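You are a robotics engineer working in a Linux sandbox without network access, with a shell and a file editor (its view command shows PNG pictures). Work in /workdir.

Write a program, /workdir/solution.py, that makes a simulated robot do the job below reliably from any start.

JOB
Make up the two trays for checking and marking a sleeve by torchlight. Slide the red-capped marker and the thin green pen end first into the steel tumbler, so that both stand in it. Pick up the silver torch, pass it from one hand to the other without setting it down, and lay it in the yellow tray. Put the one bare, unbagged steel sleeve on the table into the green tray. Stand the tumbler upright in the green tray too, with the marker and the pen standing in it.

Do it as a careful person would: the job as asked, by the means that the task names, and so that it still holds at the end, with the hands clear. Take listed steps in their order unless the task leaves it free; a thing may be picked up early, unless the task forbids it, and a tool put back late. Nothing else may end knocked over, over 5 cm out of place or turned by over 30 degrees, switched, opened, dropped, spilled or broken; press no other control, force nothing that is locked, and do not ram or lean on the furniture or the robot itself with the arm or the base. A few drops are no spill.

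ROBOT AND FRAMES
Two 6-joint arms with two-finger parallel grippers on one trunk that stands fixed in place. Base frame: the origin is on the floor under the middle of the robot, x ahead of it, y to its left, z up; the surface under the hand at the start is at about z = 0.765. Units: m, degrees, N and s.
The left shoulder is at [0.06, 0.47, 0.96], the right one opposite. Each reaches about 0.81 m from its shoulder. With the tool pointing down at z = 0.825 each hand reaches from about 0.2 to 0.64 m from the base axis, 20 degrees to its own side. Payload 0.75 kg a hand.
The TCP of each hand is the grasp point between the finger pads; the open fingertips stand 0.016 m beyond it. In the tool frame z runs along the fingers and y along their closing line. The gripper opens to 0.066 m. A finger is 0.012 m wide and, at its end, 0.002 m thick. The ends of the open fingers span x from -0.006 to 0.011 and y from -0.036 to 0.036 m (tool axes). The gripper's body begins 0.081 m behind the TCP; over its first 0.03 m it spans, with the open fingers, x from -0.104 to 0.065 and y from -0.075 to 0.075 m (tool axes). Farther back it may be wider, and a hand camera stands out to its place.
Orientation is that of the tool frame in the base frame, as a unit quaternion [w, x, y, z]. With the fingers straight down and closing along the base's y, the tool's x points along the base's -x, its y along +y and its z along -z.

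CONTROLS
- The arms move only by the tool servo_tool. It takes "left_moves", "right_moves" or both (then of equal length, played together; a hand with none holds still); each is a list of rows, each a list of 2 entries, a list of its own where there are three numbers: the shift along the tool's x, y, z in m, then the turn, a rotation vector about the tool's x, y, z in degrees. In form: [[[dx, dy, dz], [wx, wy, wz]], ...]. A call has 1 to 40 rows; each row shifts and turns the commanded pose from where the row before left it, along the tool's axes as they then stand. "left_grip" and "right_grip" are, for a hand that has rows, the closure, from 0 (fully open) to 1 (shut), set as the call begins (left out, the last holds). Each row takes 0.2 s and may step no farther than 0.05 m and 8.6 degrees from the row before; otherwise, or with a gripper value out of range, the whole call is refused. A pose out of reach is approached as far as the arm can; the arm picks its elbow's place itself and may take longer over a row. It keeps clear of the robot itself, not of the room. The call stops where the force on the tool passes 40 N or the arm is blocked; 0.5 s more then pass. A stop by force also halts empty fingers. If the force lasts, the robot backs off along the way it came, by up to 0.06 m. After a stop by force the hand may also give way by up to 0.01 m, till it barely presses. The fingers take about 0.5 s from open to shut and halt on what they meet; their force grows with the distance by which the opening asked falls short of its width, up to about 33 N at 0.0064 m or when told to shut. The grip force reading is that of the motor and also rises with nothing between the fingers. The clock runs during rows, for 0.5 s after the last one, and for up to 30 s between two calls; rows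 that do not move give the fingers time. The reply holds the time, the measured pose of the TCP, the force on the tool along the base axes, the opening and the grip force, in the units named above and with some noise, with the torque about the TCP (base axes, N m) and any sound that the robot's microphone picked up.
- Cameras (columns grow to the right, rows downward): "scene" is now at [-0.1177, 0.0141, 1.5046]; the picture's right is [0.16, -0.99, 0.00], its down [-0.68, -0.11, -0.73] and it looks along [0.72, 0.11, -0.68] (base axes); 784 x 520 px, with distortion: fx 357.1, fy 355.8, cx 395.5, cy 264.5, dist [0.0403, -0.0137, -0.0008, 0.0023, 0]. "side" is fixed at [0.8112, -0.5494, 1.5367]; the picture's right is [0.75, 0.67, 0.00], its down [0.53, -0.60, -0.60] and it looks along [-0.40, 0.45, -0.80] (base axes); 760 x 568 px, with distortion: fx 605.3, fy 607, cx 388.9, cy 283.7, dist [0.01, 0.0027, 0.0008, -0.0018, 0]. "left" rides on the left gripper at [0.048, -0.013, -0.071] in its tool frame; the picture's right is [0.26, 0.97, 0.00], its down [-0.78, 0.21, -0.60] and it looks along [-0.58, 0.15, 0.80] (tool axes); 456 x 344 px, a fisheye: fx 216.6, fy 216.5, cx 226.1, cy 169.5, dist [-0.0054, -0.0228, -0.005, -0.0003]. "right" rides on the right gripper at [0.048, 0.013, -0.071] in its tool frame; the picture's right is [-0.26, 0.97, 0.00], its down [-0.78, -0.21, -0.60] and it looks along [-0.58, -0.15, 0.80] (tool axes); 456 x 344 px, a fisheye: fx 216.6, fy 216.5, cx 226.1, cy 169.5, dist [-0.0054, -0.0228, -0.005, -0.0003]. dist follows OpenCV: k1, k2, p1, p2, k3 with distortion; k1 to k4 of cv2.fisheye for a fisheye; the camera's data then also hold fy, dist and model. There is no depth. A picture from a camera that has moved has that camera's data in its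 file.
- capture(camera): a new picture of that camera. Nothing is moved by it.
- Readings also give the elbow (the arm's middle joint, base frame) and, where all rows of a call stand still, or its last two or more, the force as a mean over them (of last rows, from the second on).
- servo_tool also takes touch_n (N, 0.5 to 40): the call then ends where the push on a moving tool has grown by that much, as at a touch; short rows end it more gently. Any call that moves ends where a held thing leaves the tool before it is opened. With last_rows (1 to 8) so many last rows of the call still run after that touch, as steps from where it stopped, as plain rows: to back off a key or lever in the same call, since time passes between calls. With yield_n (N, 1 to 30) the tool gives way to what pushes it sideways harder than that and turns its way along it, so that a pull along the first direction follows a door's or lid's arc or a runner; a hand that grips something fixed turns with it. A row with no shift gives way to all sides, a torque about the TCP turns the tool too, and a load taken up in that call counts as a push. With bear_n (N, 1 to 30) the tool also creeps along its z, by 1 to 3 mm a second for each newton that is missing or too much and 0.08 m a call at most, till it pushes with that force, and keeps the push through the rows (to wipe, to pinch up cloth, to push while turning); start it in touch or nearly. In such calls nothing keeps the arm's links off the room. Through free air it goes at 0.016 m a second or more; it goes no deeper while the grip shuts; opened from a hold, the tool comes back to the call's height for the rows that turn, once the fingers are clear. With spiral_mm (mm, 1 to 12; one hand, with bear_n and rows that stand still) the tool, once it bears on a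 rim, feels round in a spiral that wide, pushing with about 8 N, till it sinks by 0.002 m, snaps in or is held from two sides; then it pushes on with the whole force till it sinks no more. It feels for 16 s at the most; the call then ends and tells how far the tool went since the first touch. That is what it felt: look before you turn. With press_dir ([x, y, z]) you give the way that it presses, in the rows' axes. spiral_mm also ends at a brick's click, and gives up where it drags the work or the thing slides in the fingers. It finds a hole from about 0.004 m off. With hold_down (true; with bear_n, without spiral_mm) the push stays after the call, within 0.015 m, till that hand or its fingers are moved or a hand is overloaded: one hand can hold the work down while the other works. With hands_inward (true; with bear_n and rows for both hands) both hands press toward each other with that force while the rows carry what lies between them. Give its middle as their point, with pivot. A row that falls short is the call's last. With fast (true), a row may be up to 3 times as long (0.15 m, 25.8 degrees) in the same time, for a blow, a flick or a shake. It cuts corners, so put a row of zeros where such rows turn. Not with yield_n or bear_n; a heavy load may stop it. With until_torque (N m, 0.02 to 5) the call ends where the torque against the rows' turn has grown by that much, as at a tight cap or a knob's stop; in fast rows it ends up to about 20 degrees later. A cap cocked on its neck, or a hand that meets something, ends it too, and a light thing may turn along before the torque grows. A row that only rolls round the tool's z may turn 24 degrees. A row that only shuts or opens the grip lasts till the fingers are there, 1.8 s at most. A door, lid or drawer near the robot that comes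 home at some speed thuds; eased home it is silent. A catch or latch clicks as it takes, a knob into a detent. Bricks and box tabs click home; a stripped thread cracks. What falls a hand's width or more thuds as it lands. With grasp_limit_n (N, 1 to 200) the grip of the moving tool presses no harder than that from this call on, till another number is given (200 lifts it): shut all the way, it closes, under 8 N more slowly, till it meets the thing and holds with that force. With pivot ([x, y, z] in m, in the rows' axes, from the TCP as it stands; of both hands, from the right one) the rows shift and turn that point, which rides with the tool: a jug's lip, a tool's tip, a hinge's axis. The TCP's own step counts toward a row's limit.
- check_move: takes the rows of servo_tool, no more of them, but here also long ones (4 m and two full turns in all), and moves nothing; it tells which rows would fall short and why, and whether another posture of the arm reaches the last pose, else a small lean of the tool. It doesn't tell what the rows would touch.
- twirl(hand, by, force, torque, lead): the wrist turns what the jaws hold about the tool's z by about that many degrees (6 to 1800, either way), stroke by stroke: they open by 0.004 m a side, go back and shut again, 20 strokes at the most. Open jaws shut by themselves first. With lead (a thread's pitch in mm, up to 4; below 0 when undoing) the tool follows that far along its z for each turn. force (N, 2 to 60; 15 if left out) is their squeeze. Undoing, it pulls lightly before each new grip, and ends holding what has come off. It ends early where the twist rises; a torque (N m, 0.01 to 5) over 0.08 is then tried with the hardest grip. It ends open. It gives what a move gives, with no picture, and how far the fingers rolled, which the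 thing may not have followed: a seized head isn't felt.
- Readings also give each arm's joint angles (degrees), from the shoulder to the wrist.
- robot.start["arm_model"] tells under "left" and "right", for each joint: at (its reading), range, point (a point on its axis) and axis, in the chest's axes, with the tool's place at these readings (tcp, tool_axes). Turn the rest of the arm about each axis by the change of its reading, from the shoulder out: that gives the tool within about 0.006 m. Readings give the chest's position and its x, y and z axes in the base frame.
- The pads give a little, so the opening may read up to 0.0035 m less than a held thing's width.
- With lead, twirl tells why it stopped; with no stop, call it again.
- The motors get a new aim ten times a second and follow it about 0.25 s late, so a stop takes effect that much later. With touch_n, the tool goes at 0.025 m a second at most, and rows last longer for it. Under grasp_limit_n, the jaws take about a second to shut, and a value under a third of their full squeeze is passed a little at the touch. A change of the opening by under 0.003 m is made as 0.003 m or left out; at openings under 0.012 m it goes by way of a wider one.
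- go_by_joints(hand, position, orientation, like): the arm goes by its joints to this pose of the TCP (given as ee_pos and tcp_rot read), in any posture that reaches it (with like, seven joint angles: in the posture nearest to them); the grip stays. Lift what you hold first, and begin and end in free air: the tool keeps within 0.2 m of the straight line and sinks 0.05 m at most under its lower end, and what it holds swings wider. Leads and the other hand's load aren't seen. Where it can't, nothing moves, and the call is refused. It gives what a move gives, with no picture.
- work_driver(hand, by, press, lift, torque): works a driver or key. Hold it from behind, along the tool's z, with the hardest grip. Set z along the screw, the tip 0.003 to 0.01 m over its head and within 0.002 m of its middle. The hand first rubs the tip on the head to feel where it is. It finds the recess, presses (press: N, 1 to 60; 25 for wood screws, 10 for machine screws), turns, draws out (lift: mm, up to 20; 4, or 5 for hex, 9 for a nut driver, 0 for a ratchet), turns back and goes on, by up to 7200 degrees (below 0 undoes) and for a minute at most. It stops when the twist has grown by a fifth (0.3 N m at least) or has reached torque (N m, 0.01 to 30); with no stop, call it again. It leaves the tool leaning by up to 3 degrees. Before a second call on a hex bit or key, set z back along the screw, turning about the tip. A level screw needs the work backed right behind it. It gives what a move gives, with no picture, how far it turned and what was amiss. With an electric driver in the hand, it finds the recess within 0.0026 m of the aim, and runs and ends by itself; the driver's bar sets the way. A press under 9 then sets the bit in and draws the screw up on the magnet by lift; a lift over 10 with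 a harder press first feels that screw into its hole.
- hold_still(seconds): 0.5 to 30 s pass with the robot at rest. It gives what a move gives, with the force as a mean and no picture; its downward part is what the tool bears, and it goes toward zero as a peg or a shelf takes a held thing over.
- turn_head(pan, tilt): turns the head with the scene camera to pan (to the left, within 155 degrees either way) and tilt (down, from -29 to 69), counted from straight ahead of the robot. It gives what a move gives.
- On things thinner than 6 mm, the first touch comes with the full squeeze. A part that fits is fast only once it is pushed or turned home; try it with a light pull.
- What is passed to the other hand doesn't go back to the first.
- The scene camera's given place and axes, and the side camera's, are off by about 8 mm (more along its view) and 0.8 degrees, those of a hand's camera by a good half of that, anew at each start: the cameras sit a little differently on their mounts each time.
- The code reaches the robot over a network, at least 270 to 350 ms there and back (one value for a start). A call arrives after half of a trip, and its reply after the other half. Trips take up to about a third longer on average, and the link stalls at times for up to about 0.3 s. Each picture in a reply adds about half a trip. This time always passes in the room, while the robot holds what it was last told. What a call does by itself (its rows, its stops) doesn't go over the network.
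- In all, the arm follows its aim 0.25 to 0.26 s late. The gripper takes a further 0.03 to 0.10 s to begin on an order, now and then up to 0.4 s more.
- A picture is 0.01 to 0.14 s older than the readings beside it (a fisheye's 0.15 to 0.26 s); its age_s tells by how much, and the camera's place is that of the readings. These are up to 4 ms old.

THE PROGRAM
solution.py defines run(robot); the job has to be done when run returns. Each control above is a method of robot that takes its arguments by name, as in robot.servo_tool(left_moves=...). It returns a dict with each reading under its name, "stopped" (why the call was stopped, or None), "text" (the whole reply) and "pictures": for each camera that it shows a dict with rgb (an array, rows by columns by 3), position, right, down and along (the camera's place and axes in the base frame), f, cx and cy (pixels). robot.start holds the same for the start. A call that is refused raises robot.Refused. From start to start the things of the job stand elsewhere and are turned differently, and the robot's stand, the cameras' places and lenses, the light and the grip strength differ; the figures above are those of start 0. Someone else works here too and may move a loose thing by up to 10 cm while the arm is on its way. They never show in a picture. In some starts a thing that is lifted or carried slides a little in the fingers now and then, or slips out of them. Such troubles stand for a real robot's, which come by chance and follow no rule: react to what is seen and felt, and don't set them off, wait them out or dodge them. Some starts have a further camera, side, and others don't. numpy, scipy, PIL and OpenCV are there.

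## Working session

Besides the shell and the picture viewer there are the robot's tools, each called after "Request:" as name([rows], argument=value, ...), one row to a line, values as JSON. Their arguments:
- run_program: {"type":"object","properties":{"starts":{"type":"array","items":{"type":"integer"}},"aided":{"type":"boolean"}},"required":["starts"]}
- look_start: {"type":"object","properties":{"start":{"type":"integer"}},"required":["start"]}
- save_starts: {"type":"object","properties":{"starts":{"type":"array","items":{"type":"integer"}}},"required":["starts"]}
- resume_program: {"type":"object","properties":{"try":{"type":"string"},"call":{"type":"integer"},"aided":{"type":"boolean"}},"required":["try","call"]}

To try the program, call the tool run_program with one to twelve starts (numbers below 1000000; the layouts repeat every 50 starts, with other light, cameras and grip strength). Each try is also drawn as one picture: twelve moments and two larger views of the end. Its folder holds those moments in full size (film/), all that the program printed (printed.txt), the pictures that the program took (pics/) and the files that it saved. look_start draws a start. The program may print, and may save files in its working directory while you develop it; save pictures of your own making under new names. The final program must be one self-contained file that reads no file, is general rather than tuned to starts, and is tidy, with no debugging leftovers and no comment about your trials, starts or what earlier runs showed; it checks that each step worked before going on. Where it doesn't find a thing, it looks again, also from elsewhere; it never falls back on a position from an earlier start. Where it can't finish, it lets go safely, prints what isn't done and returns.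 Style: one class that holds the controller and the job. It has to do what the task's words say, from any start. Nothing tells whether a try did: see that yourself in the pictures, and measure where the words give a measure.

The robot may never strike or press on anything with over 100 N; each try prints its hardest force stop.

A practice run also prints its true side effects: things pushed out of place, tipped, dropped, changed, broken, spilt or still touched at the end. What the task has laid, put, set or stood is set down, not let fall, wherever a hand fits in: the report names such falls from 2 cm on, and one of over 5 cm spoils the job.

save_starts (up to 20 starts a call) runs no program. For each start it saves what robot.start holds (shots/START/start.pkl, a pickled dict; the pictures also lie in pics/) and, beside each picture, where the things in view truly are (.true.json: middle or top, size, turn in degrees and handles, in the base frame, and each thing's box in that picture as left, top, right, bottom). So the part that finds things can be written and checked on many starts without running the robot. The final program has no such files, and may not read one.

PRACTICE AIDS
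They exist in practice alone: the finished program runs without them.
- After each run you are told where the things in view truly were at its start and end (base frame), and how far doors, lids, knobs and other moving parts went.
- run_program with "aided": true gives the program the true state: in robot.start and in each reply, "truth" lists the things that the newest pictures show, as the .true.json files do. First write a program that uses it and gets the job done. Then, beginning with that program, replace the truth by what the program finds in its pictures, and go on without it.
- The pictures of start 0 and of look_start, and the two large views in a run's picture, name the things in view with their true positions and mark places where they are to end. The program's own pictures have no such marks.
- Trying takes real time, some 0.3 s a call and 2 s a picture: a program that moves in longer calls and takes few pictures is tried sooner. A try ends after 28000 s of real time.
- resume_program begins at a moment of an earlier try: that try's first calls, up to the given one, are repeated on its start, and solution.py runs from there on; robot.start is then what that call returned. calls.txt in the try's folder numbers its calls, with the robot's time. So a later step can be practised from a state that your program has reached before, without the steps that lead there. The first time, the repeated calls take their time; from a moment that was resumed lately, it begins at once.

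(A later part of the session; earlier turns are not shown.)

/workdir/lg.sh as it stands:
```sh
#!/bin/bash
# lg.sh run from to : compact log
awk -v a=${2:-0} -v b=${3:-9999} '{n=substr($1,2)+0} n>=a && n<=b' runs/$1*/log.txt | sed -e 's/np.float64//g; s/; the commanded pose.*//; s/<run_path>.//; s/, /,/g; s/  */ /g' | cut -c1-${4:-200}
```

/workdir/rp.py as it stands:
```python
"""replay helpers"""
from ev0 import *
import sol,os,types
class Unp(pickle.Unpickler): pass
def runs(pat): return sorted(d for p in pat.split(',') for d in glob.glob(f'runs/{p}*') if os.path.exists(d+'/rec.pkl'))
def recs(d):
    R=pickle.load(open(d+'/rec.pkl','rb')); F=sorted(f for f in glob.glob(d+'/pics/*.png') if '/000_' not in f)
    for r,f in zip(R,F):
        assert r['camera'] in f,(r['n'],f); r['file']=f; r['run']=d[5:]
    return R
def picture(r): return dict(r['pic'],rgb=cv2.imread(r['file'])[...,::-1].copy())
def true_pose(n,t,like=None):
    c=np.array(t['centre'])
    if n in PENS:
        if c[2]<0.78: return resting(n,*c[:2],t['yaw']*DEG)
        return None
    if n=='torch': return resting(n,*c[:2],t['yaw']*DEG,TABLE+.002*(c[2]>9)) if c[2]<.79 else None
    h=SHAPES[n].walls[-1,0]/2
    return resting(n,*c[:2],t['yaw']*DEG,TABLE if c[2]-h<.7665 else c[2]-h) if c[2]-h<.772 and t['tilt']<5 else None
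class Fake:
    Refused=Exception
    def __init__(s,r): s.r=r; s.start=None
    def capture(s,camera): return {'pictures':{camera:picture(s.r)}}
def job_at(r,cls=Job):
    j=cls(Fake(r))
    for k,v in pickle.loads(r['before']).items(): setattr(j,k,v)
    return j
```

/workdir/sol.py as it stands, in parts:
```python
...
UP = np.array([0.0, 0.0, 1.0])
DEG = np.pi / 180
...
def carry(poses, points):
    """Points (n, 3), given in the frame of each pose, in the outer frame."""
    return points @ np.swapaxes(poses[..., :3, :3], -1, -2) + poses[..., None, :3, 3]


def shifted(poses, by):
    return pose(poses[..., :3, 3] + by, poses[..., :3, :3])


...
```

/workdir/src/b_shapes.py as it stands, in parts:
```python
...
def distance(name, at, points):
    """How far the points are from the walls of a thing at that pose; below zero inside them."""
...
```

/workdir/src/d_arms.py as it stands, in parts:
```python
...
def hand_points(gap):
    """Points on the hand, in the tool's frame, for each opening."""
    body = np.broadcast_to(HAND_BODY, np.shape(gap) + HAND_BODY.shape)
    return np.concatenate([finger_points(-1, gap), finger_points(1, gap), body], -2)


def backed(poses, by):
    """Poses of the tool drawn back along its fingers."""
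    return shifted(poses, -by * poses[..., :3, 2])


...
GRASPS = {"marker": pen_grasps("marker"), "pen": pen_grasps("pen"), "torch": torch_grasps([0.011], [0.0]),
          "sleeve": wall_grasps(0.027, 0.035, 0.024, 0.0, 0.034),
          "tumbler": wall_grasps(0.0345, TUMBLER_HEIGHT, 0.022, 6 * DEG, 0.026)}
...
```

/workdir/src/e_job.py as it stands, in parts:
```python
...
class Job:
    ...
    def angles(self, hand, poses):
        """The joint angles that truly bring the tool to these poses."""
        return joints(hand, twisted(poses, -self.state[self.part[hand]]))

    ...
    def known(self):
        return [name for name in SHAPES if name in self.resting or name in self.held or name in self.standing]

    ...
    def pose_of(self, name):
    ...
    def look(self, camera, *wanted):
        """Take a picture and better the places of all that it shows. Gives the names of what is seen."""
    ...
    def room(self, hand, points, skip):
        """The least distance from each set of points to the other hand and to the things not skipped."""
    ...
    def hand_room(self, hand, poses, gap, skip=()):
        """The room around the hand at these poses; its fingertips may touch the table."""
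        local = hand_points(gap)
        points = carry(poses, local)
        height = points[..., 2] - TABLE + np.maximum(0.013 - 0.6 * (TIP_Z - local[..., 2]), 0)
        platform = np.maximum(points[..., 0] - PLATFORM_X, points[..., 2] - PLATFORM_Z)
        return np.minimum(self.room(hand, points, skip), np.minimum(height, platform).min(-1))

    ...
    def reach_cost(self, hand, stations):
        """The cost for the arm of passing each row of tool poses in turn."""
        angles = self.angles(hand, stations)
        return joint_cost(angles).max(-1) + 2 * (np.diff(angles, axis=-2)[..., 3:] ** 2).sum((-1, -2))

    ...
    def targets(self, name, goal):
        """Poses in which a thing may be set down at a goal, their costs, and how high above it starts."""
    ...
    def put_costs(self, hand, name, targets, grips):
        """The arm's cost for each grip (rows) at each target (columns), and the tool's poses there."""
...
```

```bash
cd /workdir && ./lg.sh 010_start52 8 45 190 | grep -v "^\[[0-9]*\] *\(green\|yellow\) tray ok" | head -90
```

```text
[8] travel right [0.474,-0.156,0.844] err [-0.5,-0.0,1.4] [0.4,0.4,-0.0] q [44.0,44.0,66.0,-17.0,76.0,-67.0] F [3.8,2.3,4.9] w 0.066 0.1
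[9] LOOK right ('marker',) d [4.1,-4.5,-0.2] e [-0.4,1.0,-3.0]
[9] marker ok [(0.79,1.0,1.7)] est-true [4.5,2.4,0.0] tilt 0
[9] sleeve ok [(0.65,1.0,1.7)] est-true [7.7,3.3,0.5] tilt 0
[9] pen ok [(0.59,0.89,1.3)] est-true [5.6,3.2,0.0] tilt 0
[9] plan_pick right marker middle of the table ((2.56),'gap',(0.044),'z',[0.12,-0.28,-0.95])
[10] grip right 0.044 -> 0.044 0.1
[11] travel right [0.472,-0.116,0.839] err [-1.2,-0.2,1.5] [0.0,0.0,0.1] q [48.0,50.0,55.0,-17.0,81.0,-65.0] F [-16.1,-19.0,0.8] w 0.044 0.0
[12] slide right [0.475,-0.123,0.815] err [0.5,0.6,0.3] [0.1,-0.3,0.0] q [47.0,51.0,57.0,-18.0,77.0,-65.0] F [3.0,3.8,5.1] w 0.044 0.0
[13] slide right [0.48,-0.133,0.779] err [1.7,1.1,2.0] [0.1,-0.5,0.1] q [46.0,53.0,60.0,-19.0,72.0,-64.0] F [3.8,7.7,8.8] w 0.0437 0.0
[14] grip right 0 -> 0.0187 32.6
[15] slide right [0.483,-0.132,0.831] err [-1.7,-1.3,-6.5] [-0.4,1.0,-0.0] q [46.0,50.0,58.0,-18.0,78.0,-66.0] F [3.0,2.7,-8.2] w 0.0187 32.6
[16] LOOK right () d [4.3,-3.9,-0.8] e [-0.5,1.0,-3.2]
[16] marker ok [(0.87,0.46,1.4)] est-true [0.9,4.3,-0.0] tilt 0 held [41.6,0.9,19.7] axis [-0.948,0.001,-0.32]
[16] sleeve ok [(0.64,0.46,0.8)] est-true [7.1,3.2,0.5] tilt 0
[18] travel right [0.427,-0.04,0.834] err [1.2,-0.9,4.1] [0.1,-0.2,-0.0] q [44.0,47.0,61.0,19.0,69.0,94.0] F [-15.7,-15.6,1.9] w 0.0187 33.2
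[19] slide right [0.427,-0.04,0.822] err [-0.7,0.4,0.2] [-0.1,-0.1,0.2] q [44.0,48.0,61.0,19.0,67.0,93.0] F [3.1,3.0,4.1] w 0.0187 32.7
[20] slide right [0.427,-0.04,0.779] err [0.4,0.4,1.7] [-0.1,-0.2,0.1] q [44.0,52.0,62.0,20.0,62.0,92.0] F [3.9,4.3,3.9] w 0.0187 32.7
[21] grip right 0.044 -> 0.0437 0.0
[22] slide right [0.438,-0.059,0.846] err [-0.1,-0.5,-3.9] [-0.1,0.9,-0.2] q [41.0,46.0,61.0,20.0,70.0,92.0] F [-1.8,-0.2,-8.3] w 0.0437 0.2
[23] grip right 0.066 -> 0.0658 0.0
[24] travel right [0.28,-0.47,1.06] err [-2.2,-1.4,2.7] [0.3,-1.3,0.2] q [-0.0,-29.0,117.0,1.0,90.0,-3.0] F [11.1,1.6,5.9] w 0.0658 0.0
[25] LOOK scene ('marker','tumbler') d [-9.3,1.3,15.4] e [0.7,-0.1,0.1]
[25] marker ok [(0.81,1.0,0.7)] est-true [7.4,4.4,0.0] tilt 0
[25] tumbler ok [(0.76,1.0,0.3)] est-true [5.6,4.7,-0.5] tilt 0
[25] torch ok [(0.46,1.0,1.0)] est-true [5.3,4.8,-3.3] tilt 0
[25] sleeve ok [(0.6,1.0,0.6)] est-true [6.4,2.9,0.5] tilt 0
[25] pen ok [(0.58,1.0,0.5)] est-true [4.2,2.7,0.0] tilt 0
[25] plan_pick left marker tumbler ((4.5),'gap',(0.044),'z',[0.22,-0.38,-0.9])
[25] plan_pick right marker tumbler None
[25] plan_pick left marker tumbler ((4.5),'gap',(0.044),'z',[0.22,-0.38,-0.9])
[26] travel left [0.39,0.103,0.916] err [-1.6,-0.3,-8.4] [-0.1,1.6,0.2] q [-45.0,17.0,101.0,-12.0,39.0,-157.0] F [-10.8,11.9,-0.3] w 0.066 0.1
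[27] LOOK left ('marker',) d [2.1,3.9,-3.9] e [5.5,-2.5,-6.1]
[27] marker ok [(0.83,0.81,3.1)] est-true [6.8,1.9,0.0] tilt 0
[27] torch ok [(0.36,0.37,1.4)] est-true [2.0,3.4,-3.3] tilt 0
[27] sleeve ok [(0.54,0.88,0.9)] est-true [4.1,1.4,0.5] tilt 0
[27] pen ok [(0.53,0.91,1.6)] est-true [3.1,0.1,0.0] tilt 0
[27] plan_pick left marker tumbler ((4.1),'gap',(0.044),'z',[0.23,-0.37,-0.9])
[28] travel left [0.406,0.107,0.88] err [0.3,-0.3,0.6] [-0.2,0.4,0.1] q [-43.0,20.0,103.0,-19.0,30.0,-157.0] F [1.9,-2.0,6.2] w 0.066 0.0
[29] LOOK left ('marker',) d [1.6,2.2,-4.2] e [5.7,-1.8,-6.5]
[29] marker ok [(0.78,1.0,1.1)] est-true [5.5,2.5,0.0] tilt 0
[29] torch ok [(0.27,0.34,1.3)] est-true [1.9,4.5,-3.3] tilt 0
[29] sleeve ok [(0.54,0.91,0.8)] est-true [3.8,2.0,0.5] tilt 0
[29] pen ok [(0.47,1.0,1.2)] est-true [3.0,0.5,0.0] tilt 0
[29] plan_pick left marker tumbler None
[29] RECOVER Setback: the left hand finds no grasp of the marker
[30] grip left 0.066 -> 0.066 0.0
[31] slide left [0.395,0.124,0.924] err [-0.8,0.2,-1.4] [0.5,-0.1,-0.1] q [-42.0,12.0,105.0,-17.0,36.0,-160.0] F [11.6,-10.9,-4.7] w 0.066 0.2
[32] travel left [0.28,0.47,1.06] err [-2.1,0.8,1.7] [-0.1,-1.5,-0.3] q [5.0,-27.0,115.0,-6.0,92.0,-2.0] F [13.7,0.9,4.9] w 0.066 0.1
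[33] LOOK scene ('marker','tumbler') d [-10.7,-4.5,19.4] e [0.7,0.1,0.5]
[33] marker ok [(0.81,1.0,0.7)] est-true [5.4,3.1,0.0] tilt 0
[33] tumbler ok [(0.76,1.0,0.4)] est-true [2.9,5.4,-0.5] tilt 0
[33] torch ok [(0.44,1.0,1.0)] est-true [1.9,4.7,-3.3] tilt 0
[33] sleeve ok [(0.61,1.0,0.8)] est-true [3.9,2.0,0.5] tilt 0
[33] pen ok [(0.56,1.0,0.6)] est-true [2.8,0.5,0.0] tilt 0
[33] plan_pick left marker tumbler ((5.52),'gap',(0.044),'z',[0.22,-0.38,-0.9])
[33] plan_pick right marker tumbler None
[33] plan_pick left marker tumbler ((5.52),'gap',(0.044),'z',[0.22,-0.38,-0.9])
[34] travel left [0.386,0.101,0.916] err [-0.9,-0.6,-3.1] [-0.4,1.2,0.4] q [-45.0,15.0,104.0,-16.0,33.0,-163.0] F [-10.1,11.4,0.5] w 0.066 0.0
[35] LOOK left ('marker',) d [2.1,2.2,-2.2] e [6.1,-2.9,-6.8]
[35] marker ok [(0.83,1.0,1.5)] est-true [6.1,2.1,0.0] tilt 0
[35] sleeve ok [(0.53,1.0,3.2)] est-true [4.1,2.0,0.5] tilt 0
[35] pen ok [(0.53,1.0,0.7)] est-true [3.0,0.6,0.0] tilt 0
[35] plan_pick left marker tumbler ((3.99),'gap',(0.044),'z',[0.23,-0.37,-0.9])
[36] travel left [0.405,0.108,0.88] err [-0.5,0.1,1.7] [0.1,-0.2,-0.2] q [-43.0,19.0,105.0,-20.0,29.0,-157.0] F [2.2,-1.9,6.6] w 0.066 0.1
[37] LOOK left ('marker',) d [1.3,1.9,-3.4] e [6.0,-2.2,-6.9]
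[37] marker ok [(0.76,1.0,0.9)] est-true [5.5,2.7,0.0] tilt 0
[37] torch ok [(0.27,0.34,1.3)] est-true [2.7,5.5,-3.3] tilt 0
[37] sleeve ok [(0.46,0.89,1.3)] est-true [4.0,2.0,0.5] tilt 0
[37] pen ok [(0.47,1.0,1.2)] est-true [3.0,0.7,0.0] tilt 0
[37] plan_pick left marker tumbler None
[37] RECOVER Setback: the left hand finds no grasp of the marker
[38] grip left 0.066 -> 0.066 0.0
[39] slide left [0.393,0.127,0.924] err [0.7,-0.1,-2.7] [0.2,0.2,0.2] q [-42.0,12.0,106.0,-17.0,35.0,-159.0] F [11.2,-12.2,-3.2] w 0.066 0.2
[40] travel left [0.28,0.47,1.06] err [-0.3,1.2,4.3] [-0.0,-1.0,-0.1] q [5.0,-26.0,114.0,-6.0,93.0,-2.0] F [13.4,0.7,4.8] w 0.066 0.1
[41] LOOK scene ('marker','tumbler') d [-10.6,-4.8,21.8] e [0.7,0.2,0.5]
[41] marker ok [(0.8,1.0,0.7)] est-true [5.7,3.3,0.0] tilt 0
[41] tumbler ok [(0.78,1.0,0.3)] est-true [3.7,5.6,-0.5] tilt 0
[41] torch ok [(0.44,1.0,1.1)] est-true [2.7,5.6,-3.3] tilt 0
[41] sleeve ok [(0.59,1.0,0.7)] est-true [4.1,2.0,0.5] tilt 0
[41] pen ok [(0.56,1.0,0.6)] est-true [2.8,0.7,0.0] tilt 0
[41] plan_pick left marker tumbler ((5.37),'gap',(0.044),'z',[0.22,-0.38,-0.9])
[41] plan_pick right marker tumbler None
[41] plan_pick left marker tumbler ((5.37),'gap',(0.044),'z',[0.22,-0.38,-0.9])
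[42] travel left [0.387,0.102,0.916] err [-2.8,-0.5,-4.4] [-0.1,0.9,-0.2] q [-45.0,15.0,105.0,-16.0,33.0,-162.0] F [-10.2,11.9,1.0] w 0.066 0.1
[43] LOOK left ('marker',) d [2.1,2.3,-2.8] e [6.3,-2.6,-6.9]
[43] marker ok [(0.82,1.0,1.1)] est-true [5.2,2.8,0.0] tilt 0
[43] sleeve ok [(0.52,1.0,1.2)] est-true [3.9,1.9,0.5] tilt 0
[43] pen ok [(0.52,1.0,0.4)] est-true [2.7,0.6,0.0] tilt 0
[43] plan_pick left marker tumbler ((4.07),'gap',(0.044),'z',[0.23,-0.38,-0.9])
```

```bash
cd /workdir && ./lg.sh 010_start50 30 46 210 | grep -v "tray ok" | head -60
```

```text
[30] grip right 0.066 -> 0.0655 0.1
[31] slide right [0.56,-0.25,0.932] err [1.0,0.3,-1.1] [0.3,-0.1,-0.1] q [8.0,26.0,105.0,100.0,49.0,-126.0] F [14.1,3.7,-7.4] w 0.0655 0.1
[31] ===== pen 197 28 86.0
[32] travel right [0.28,-0.47,1.06] err [-3.0,-1.2,5.5] [0.1,-1.4,-0.1] q [-4.0,-27.0,115.0,3.0,92.0,-2.0] F [10.3,0.4,5.2] w 0.0655 0.1
[33] LOOK scene ('pen','tumbler') d [-0.2,1.7,5.3] e [0.3,-0.3,-0.9]
[33] marker ok [] est-true [4.8,-5.5,0.3] tilt 90
[33] tumbler ok [(0.67,1.0,1.0)] est-true [10.6,-9.5,-0.5] tilt 0
[33] torch ok [(0.43,1.0,0.7)] est-true [10.2,-0.9,-3.3] tilt 0
[33] sleeve ok [(0.62,1.0,0.3)] est-true [9.6,-4.2,0.5] tilt 0
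[33] pen ok [(0.56,1.0,0.3)] est-true [7.3,-2.9,0.0] tilt 0
[33] plan_pick left pen tumbler None
[33] plan_pick right pen tumbler ((4.89),'gap',(0.036),'z',[0.31,-0.01,-0.95])
[33] plan_pick right pen tumbler ((4.89),'gap',(0.036),'z',[0.31,-0.01,-0.95])
[34] travel right [0.339,-0.149,0.923] err [-1.0,0.8,-3.2] [0.3,0.9,-0.0] q [54.0,10.0,105.0,-15.0,54.0,-115.0] F [-6.7,-10.9,0.5] w 0.0655 0.0
[35] LOOK right ('pen',) d [6.0,-0.7,0.6] e [-2.7,-2.1,0.2]
[35] marker MISS [] est-true [3.6,-4.8,0.3] tilt 90
[35] torch ok [(0.47,1.0,2.7)] est-true [7.8,0.8,-3.3] tilt 0
[35] sleeve ok [(0.62,1.0,2.3)] est-true [6.2,-3.0,0.5] tilt 0
[35] pen ok [(0.58,1.0,0.6)] est-true [3.8,-1.7,0.0] tilt 0
[35] plan_pick right pen tumbler ((3.87),'gap',(0.036),'z',[0.31,-0.0,-0.95])
[36] travel right [0.361,-0.149,0.882] err [-0.8,0.7,0.4] [0.0,-0.1,0.2] q [53.0,16.0,106.0,-15.0,47.0,-117.0] F [0.6,2.5,5.7] w 0.0655 0.1
[37] LOOK right ('pen',) d [6.1,-0.6,0.5] e [-2.8,-1.8,0.5]
[37] marker MISS [] est-true [3.2,-4.7,0.3] tilt 90
[37] torch ok [(0.42,0.79,1.7)] est-true [7.4,1.2,-3.3] tilt 0
[37] sleeve ok [(0.64,1.0,1.1)] est-true [5.7,-3.1,0.5] tilt 0
[37] pen ok [(0.56,1.0,0.5)] est-true [3.7,-1.4,0.0] tilt 0
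[37] plan_pick right pen tumbler ((3.84),'gap',(0.036),'z',[0.31,-0.0,-0.95])
[38] grip right 0.036 -> 0.0355 0.0
[39] travel right [0.323,-0.149,0.837] err [0.5,1.2,1.2] [0.3,-0.1,-0.4] q [57.0,18.0,114.0,-20.0,39.0,-106.0] F [2.6,2.2,7.0] w 0.0355 0.0
[40] slide right [0.33,-0.149,0.813] err [-1.0,0.2,1.0] [0.0,0.1,-0.0] q [56.0,21.0,114.0,-21.0,36.0,-106.0] F [-2.0,-1.6,5.7] w 0.0355 0.0
[41] slide right [0.342,-0.149,0.777] err [-2.2,0.4,5.7] [0.2,-0.3,-0.2] q [55.0,26.0,113.0,-24.0,31.0,-103.0] F [-16.2,-14.9,21.4] w 0.0367 3.5
[43] STOP the right hand was stopped: stopped in row 1 (right hand): the force on the tool passed its limit at 40 N (the readings are from after the stop)
[43] RECOVER Setback: the right hand was stopped: stopped in row 1 (right hand): the force on the tool passed its limit at 40 N (the readings are from after the stop)
[44] grip right 0.03 -> 0.0293 0.1
[45] slide right [0.326,-0.152,0.83] err [-1.1,-1.6,-3.1] [-0.8,0.3,-0.3] q [57.0,19.0,114.0,-21.0,39.0,-105.0] F [7.9,11.5,-7.9] w 0.0296 0.1
[46] travel right [0.28,-0.47,1.06] err [-1.4,-0.4,2.5] [0.1,-1.0,0.3] q [-3.0,-27.0,116.0,3.0,92.0,-2.0] F [10.0,0.4,2.6] w 0.0296 0.1
```

```bash
cd /workdir && ls runs/010_start50 | head -8; sed -n '41,44p' runs/010_start50/calls.txt | cut -c1-700; cat > x1.py <<'E'
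from rp import *
R=recs('runs/010_start52')
for n in (27,29):
    r=[r for r in R if r['n']==n][0]; j=job_at(r); j.look('left','marker'); hand,name='left','marker'
    g=GRASPS[name]; ends=j.pose_of(name)@g.poses
    st=np.stack([backed(ends, by) for by in (0.07, 0.03, 0.012, 0)] + [shifted(ends, 0.05 * UP)], 1)
    rc=j.reach_cost(hand,st); room=j.hand_room(hand,st[:,:4],g.gap[:,None]).min(1)
    T=j.targets(name,'tumbler'); pc,_=j.put_costs(hand,name,T,g.poses)
    print(n); print(rc[::3].round(1),(room[::3]*1000).round(1),pc.min(1)[::3].round(1)); print((j.angles(hand,st[::3,3])/DEG).round())
E
python3 x1.py
```

```text
calls.txt
film
film.png
log.txt
o004_scene.jpg
o005_scene.jpg
o007_right.jpg
o009_right.jpg
41 113.0 s servo_tool
42 114.1 s servo_tool
43 115.2 s servo_tool
44 116.6 s servo_tool
27
[33.3 33.  32.7  2.4 74.7 74.9 75.6 76.8] [6.9 6.9 6.9 6.7 6.6 6.6 6.5 6.4] [30.   0.9  0.9  0.8 30.   1.1  1.1  1. ]
[[ -52.   47.   70.   -6.   60. -176.]
 [ -52.   41.   82.   -8.   44. -174.]
 [ -52.   38.   91.  -11.   30. -172.]
 [ -52.   36.   99.  -17.   17. -165.]
 [ -53.   75.   13.   -5.   88.   -0.]
 [ -53.   76.   13.   -5.   98.   -0.]
 [ -53.   76.   13.   -5.  105.   -0.]
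 [ -53.   77.   13.   -5.  112.   -0.]]
29
[33.6 33.3 33.  33.  74.7 74.8 75.5 76.7] [6.9 6.9 6.9 6.7 6.6 6.6 6.5 6.4] [30.   0.9  0.8  0.8 30.   1.1  1.   1. ]
[[ -52.   46.   71.   -6.   59. -177.]
 [ -52.   41.   84.   -7.   42. -176.]
 [ -52.   37.   92.   -9.   29. -174.]
 [ -52.   35.  100.  -15.   16. -168.]
 [ -53.   75.   13.   -5.   88.   -1.]
 [ -53.   76.   13.   -5.   97.   -1.]
 [ -53.   76.   13.   -5.  105.   -1.]
 [ -53.   77.   13.   -5.  112.   -1.]]
```

```bash
cd /workdir && ./lg.sh 010_start89 84 101 200 | grep -v "tray ok\|sleeve ok\|tumbler ok\|marker \|pen " | head -50; echo; ./lg.sh 010_start52 112 150 200 | grep "RECOVER\|plan_pick\|torch\|=====" | head -40
```

```text
[84] slide left [0.617,0.187,1.048] err [1.5,-0.4,-8.6] [0.9,0.5,0.2] q [-45.0,46.0,61.0,94.0,75.0,-106.0] F [0.6,-2.1,-9.4] w 0.0088 29.3
[85] LOOK left () d [0.8,-0.2,0.1] e [-0.1,-0.2,0.1]
[86] slide left [0.619,0.186,1.079] err [0.3,0.4,0.4] [-0.1,-0.0,0.1] q [-45.0,43.0,58.0,92.0,75.0,-100.0] F [2.4,-3.3,-7.9] w 0.0088 29.4
[86] ===== torch 451 45 195.0
[87] travel left [0.28,0.47,1.06] err [-3.4,-0.3,7.3] [0.1,-2.0,-0.3] q [-0.0,-28.0,116.0,0.0,91.0,0.0] F [9.9,-1.9,3.4] w 0.0088 29.0
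[89] LOOK scene ('torch','yellow tray') d [-25.6,0.6,12.6] e [-0.4,-0.8,-0.0]
[89] torch ok [(0.38,1.0,0.8)] est-true [5.3,-0.2,-3.3] tilt 0
[89] plan_pick left torch None ((5.07),'gap',(0.052),'z',[0.01,-0.29,-0.96])
[90] grip left 0.066 -> 0.066 0.1
[90] plan_pick left torch None ((5.07),'gap',(0.052),'z',[0.01,-0.29,-0.96])
[91] travel left [0.427,0.466,0.969] err [1.3,1.4,-4.9] [0.0,0.7,0.1] q [9.0,6.0,103.0,-17.0,75.0,-78.0] F [-12.6,-2.8,-1.2] w 0.066 0.0
[92] LOOK left ('torch',) d [-0.1,0.1,3.5] e [-1.5,-1.5,-0.3]
[92] torch ok [(0.46,1.0,1.1)] est-true [4.2,-0.6,-3.3] tilt 0
[92] plan_pick left torch None ((3.42),'gap',(0.052),'z',[0.0,-0.29,-0.96])
[93] travel left [0.507,0.441,0.847] err [-0.8,-1.2,-0.6] [-0.3,0.2,0.1] q [3.0,29.0,93.0,-18.0,62.0,-79.0] F [-14.1,0.4,3.3] w 0.066 0.1
[94] LOOK left ('torch',) d [2.9,-0.2,4.1] e [-2.0,-1.2,-0.5]
[94] torch ok [(0.48,0.94,1.0)] est-true [1.4,-2.2,-3.3] tilt 0
[94] plan_pick left torch None None
[94] RECOVER Setback: the left hand finds no grasp of the torch
[95] LOOK left () d [3.0,-0.1,4.4] e [-2.2,-1.0,-0.5]
[95] torch ok [(0.43,0.93,0.9)] est-true [0.8,-2.3,-3.3] tilt 0
[96] grip left 0.066 -> 0.066 0.1
[97] slide left [0.51,0.455,0.895] err [-0.8,0.3,-3.9] [0.3,0.5,-0.2] q [5.0,25.0,90.0,-16.0,69.0,-80.0] F [0.7,-0.1,-9.1] w 0.066 0.0
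[98] travel left [0.28,0.47,1.06] err [-0.9,-0.5,6.3] [-0.3,-0.9,0.3] q [-2.0,-27.0,116.0,2.0,92.0,-3.0] F [12.6,0.8,4.2] w 0.066 0.0
[99] LOOK scene ('torch','yellow tray') d [-28.1,-1.0,11.9] e [-0.4,-0.9,0.2]
[99] torch ok [(0.38,1.0,1.3)] est-true [2.6,-0.7,-3.3] tilt 0
[99] plan_pick left torch None ((4.52),'gap',(0.052),'z',[0.0,-0.29,-0.96])
[99] plan_pick left torch None ((4.52),'gap',(0.052),'z',[0.0,-0.29,-0.96])
[100] travel left [0.465,0.466,0.929] err [0.0,0.3,-5.3] [0.4,0.2,0.0] q [6.0,14.0,100.0,-15.0,69.0,-79.0] F [-12.1,-0.5,1.7] w 0.066 0.0
[101] LOOK left ('torch',) d [3.5,1.1,1.6] e [-1.9,-0.6,-0.4]
[101] torch ok [(0.53,0.94,1.2)] est-true [4.7,-1.8,-3.3] tilt 0
[101] plan_pick left torch None None
[101] RECOVER Setback: the left hand finds no grasp of the torch

[113] RECOVER Setback: the left hand does not see the tumbler
[115] ===== torch 596 51 292.1
[117] LOOK scene ('torch','yellow tray') d [-12.8,-5.7,24.6] e [0.7,0.3,0.6]
[117] torch ok [(0.46,1.0,2.4)] est-true [-2.3,1.6,-3.3] tilt 0
[117] plan_pick left torch None ((0.76),'gap',(0.052),'z',[-0.05,0.02,-1.0])
[118] plan_pick left torch None ((0.76),'gap',(0.052),'z',[-0.05,0.02,-1.0])
[120] LOOK left ('torch',) d [1.3,5.6,2.8] e [5.6,1.3,-5.3]
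[120] torch ok [(0.39,1.0,2.0)] est-true [-3.4,-1.7,-3.3] tilt 0
[120] plan_pick left torch None ((1.1),'gap',(0.052),'z',[-0.26,0.13,-0.96])
[122] LOOK left ('torch',) d [2.0,5.2,3.2] e [5.1,0.7,-5.0]
[122] torch ok [(0.45,0.95,1.7)] est-true [-3.0,2.1,-3.3] tilt 0
[122] plan_pick left torch None None
[122] RECOVER Setback: the left hand finds no grasp of the torch
[123] torch ok [(0.45,0.95,0.8)] est-true [-2.9,2.4,-3.3] tilt 0
[127] LOOK scene ('torch','yellow tray') d [-13.5,-6.2,23.7] e [0.7,0.2,0.5]
[127] torch ok [(0.48,1.0,2.3)] est-true [-3.1,-0.9,-3.3] tilt 0
[127] plan_pick left torch None ((0.76),'gap',(0.052),'z',[-0.05,0.02,-1.0])
[127] plan_pick left torch None ((0.76),'gap',(0.052),'z',[-0.05,0.02,-1.0])
[129] LOOK left ('torch',) d [2.0,5.4,1.7] e [5.6,0.7,-5.2]
[129] torch ok [(0.44,0.97,1.3)] est-true [-3.2,0.1,-3.3] tilt 0
[129] plan_pick left torch None ((0.28),'gap',(0.052),'z',[-0.05,0.02,-1.0])
[131] LOOK left ('torch',) d [-0.1,3.6,2.3] e [5.3,1.2,-5.7]
[131] torch ok [(0.42,1.0,2.6)] est-true [-1.0,0.8,-3.3] tilt 0
[131] plan_pick left torch None ((0.18),'gap',(0.052),'z',[-0.05,0.02,-1.0])
[138] torch ok [(0.42,0.64,1.7)] est-true [-4.4,0.1,2.3] tilt 1 held [-4.4,-0.3,-4.9] axis [1.0,-0.005,-0.001]
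[140] torch ok [(0.38,0.65,0.7)] est-true [7.6,8.1,9.7] tilt 52 held [-4.4,-0.1,-5.0] axis [1.0,-0.014,0.0]
[140] plan_pick right torch yellow tray ((9.19),'gap',(0.052),'z',[-0.25,0.85,-0.45])
[142] LOOK right ('torch',) d [3.3,0.6,4.2] e [0.9,0.1,-1.7]
[142] torch ok [(0.58,0.94,4.4)] est-true [1.3,-3.0,-16.8] tilt 52 held [2.9,13.4,20.2] axis [0.999,0.048,0.026]
[142] plan_pick right torch yellow tray None
[142] RECOVER Setback: the right hand finds no grasp of the torch
[143] torch MISS [(0.22,0.64,0.7)] est-true [1.3,-3.0,-16.9] tilt 52 held [2.9,13.4,20.2] axis [0.999,0.048,0.026]
[150] LOOK scene ('torch','yellow tray') d [-14.1,-5.2,23.8] e [0.7,0.2,0.3]
[150] torch ok [(0.23,0.4,0.6),(0.35,1.0,1.1),(0.23,0.38,0.9),(0.45,1.0,0.1)] est-true [2.0,-3.6,-3.3] tilt 36
[150] plan_pick right torch None ((0.97),'gap',(0.052),'z',[-0.05,-0.01,-1.0])
[150] plan_pick right torch None ((0.97),'gap',(0.052),'z',[-0.05,-0.01,-1.0])
```

```bash
cd /workdir && cat > x1.py <<'E'
from rp import *
for d,ns in (('runs/010_start89',(92,94)),('runs/010_start52',(122,))):
  R=recs(d)
  for n in ns:
    r=[r for r in R if r['n']==n][0]; j=job_at(r); j.look('left','torch'); hand,name='left','torch'
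    g=GRASPS[name]; ends=j.pose_of(name)@g.poses
    st=np.stack([backed(ends, by) for by in (0.07, 0.03, 0.012, 0)] + [shifted(ends, 0.05 * UP)], 1)
    rc=j.reach_cost(hand,st); room=j.hand_room(hand,st[:,:4],g.gap[:,None]).min(1)
    print(d,n); print(rc.round(1),(room*1000).round(1))
    for k in j.known():
        P=carry(st[:,:4],hand_points(.052)); print('  ',k,j.pose_of(k)[:3,3].round(3),(distance(k,j.pose_of(k),P).min((1,2))*1000).round().clip(-99,60))
E
python3 x1.py
```

```text
runs/010_start89 92
[0.1 0.1 0.1 0.1 0.1 0.1 0.1 0.1 0.1 0.1 0.1 0.1 0.1 0.1] [ 0.1  1.5  0.1  0.9  1.8 -0.6 -1.3 -0.9 -0.3  1.7  0.2  1.1  0.5 -0.2]
   green tray [0.57 0.42 0.77] [ 0.  1.  1.  1.  2. -1. -1. -1. -0.  2.  1.  1.  0. -0.]
   yellow tray [ 0.58 -0.01  0.77] [60. 60. 60. 60. 60. 60. 60. 60. 60. 60. 60. 60. 60. 60.]
   marker [0.62 0.2  0.83] [60. 60. 60. 60. 60. 60. 60. 60. 60. 60. 60. 60. 60. 60.]
   tumbler [0.63 0.21 0.77] [60. 60. 60. 60. 60. 60. 60. 60. 60. 60. 60. 60. 60. 60.]
   torch [0.47 0.43 0.78] [ 6. 12. 12. 12. 12. 12. 12. -0. 12. 12. 12. 12. 12. 11.]
   sleeve [0.44 0.21 0.77] [60. 60. 60. 60. 60. 60. 60. 60. 60. 60. 60. 60. 48. 29.]
   pen [0.43 0.41 0.96] [11. 10.  0.  1.  3. 14. 20. 11. 11.  3.  0.  3. 13. 26.]
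runs/010_start89 94
[0.1 0.1 0.1 0.1 0.1 0.1 0.1 0.1 0.1 0.1 0.1 0.1 0.1 0.1] [-4.3 -0.6 -2.5 -3.3 -1.7 -2.5 -1.3 -2.2 -2.9 -1.8 -4.  -1.7 -2.3 -3.8]
   green tray [0.57 0.42 0.77] [-1.  2.  2.  2.  2. -1. -1. -1. -1.  2.  2.  2. -0. -1.]
   yellow tray [ 0.58 -0.01  0.77] [60. 60. 60. 60. 60. 60. 60. 60. 60. 60. 60. 60. 60. 60.]
   marker [0.62 0.2  0.83] [60. 60. 60. 60. 60. 60. 60. 60. 60. 60. 60. 60. 60. 60.]
   tumbler [0.63 0.21 0.77] [60. 60. 60. 60. 60. 60. 60. 60. 60. 60. 60. 60. 60. 60.]
   torch [0.46 0.43 0.78] [ 6. 12. 12. 12. 12. 12. 12. -0. 12. 12. 12. 12. 12. 11.]
   sleeve [0.44 0.21 0.77] [60. 60. 60. 60. 60. 60. 60. 60. 60. 60. 60. 60. 47. 28.]
   pen [0.51 0.39 0.84] [-4. -1. -3. -3. -2. -2. -1. -2. -3. -2. -4. -2. -2. -4.]
runs/010_start52 122
[ 37.6  32.3   0.2   0.1   0.1   0.8 107.6 109.2  33.   32.9  32.7  32.3  32.7  36.2] [-0.8 -4.4 -1.1 -2.7 -3.1 -2.  -0.6 -0.4 -2.2 -3.3 -2.9 -2.1 -4.1 -1.8]
   green tray [0.61 0.28 0.77] [60. 60. 60. 60. 39. 17. -1. 15. 27. 45. 60. 60. 60. 60.]
   yellow tray [ 0.63 -0.15  0.77] [60. 60. 60. 60. 60. 60. 60. 60. 60. 60. 60. 60. 60. 60.]
   marker [ 0.4  -0.    0.77] [60. 60. 60. 60. 60. 60. 60. 60. 60. 60. 60. 60. 60. 60.]
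   tumbler [0.61 0.12 0.77] [60. 60. 60. 60. 38.  7.  2. 39. 51. 60. 60. 60. 60. 60.]
   torch [0.45 0.23 0.78] [ 6. 12. 12. 12. 12. 12. 12. -0. 12. 12. 12. 12. 12. 11.]
   sleeve [0.46 0.04 0.77] [60. 60. 60. 60. 60. 60. 60. 60. 60. 60. 60. 60. 60. 60.]
   pen [0.37 0.21 0.87] [-1. -4. -1. -3. -3. -2.  4.  3. -2. -3. -3. -2. -4. -2.]
```

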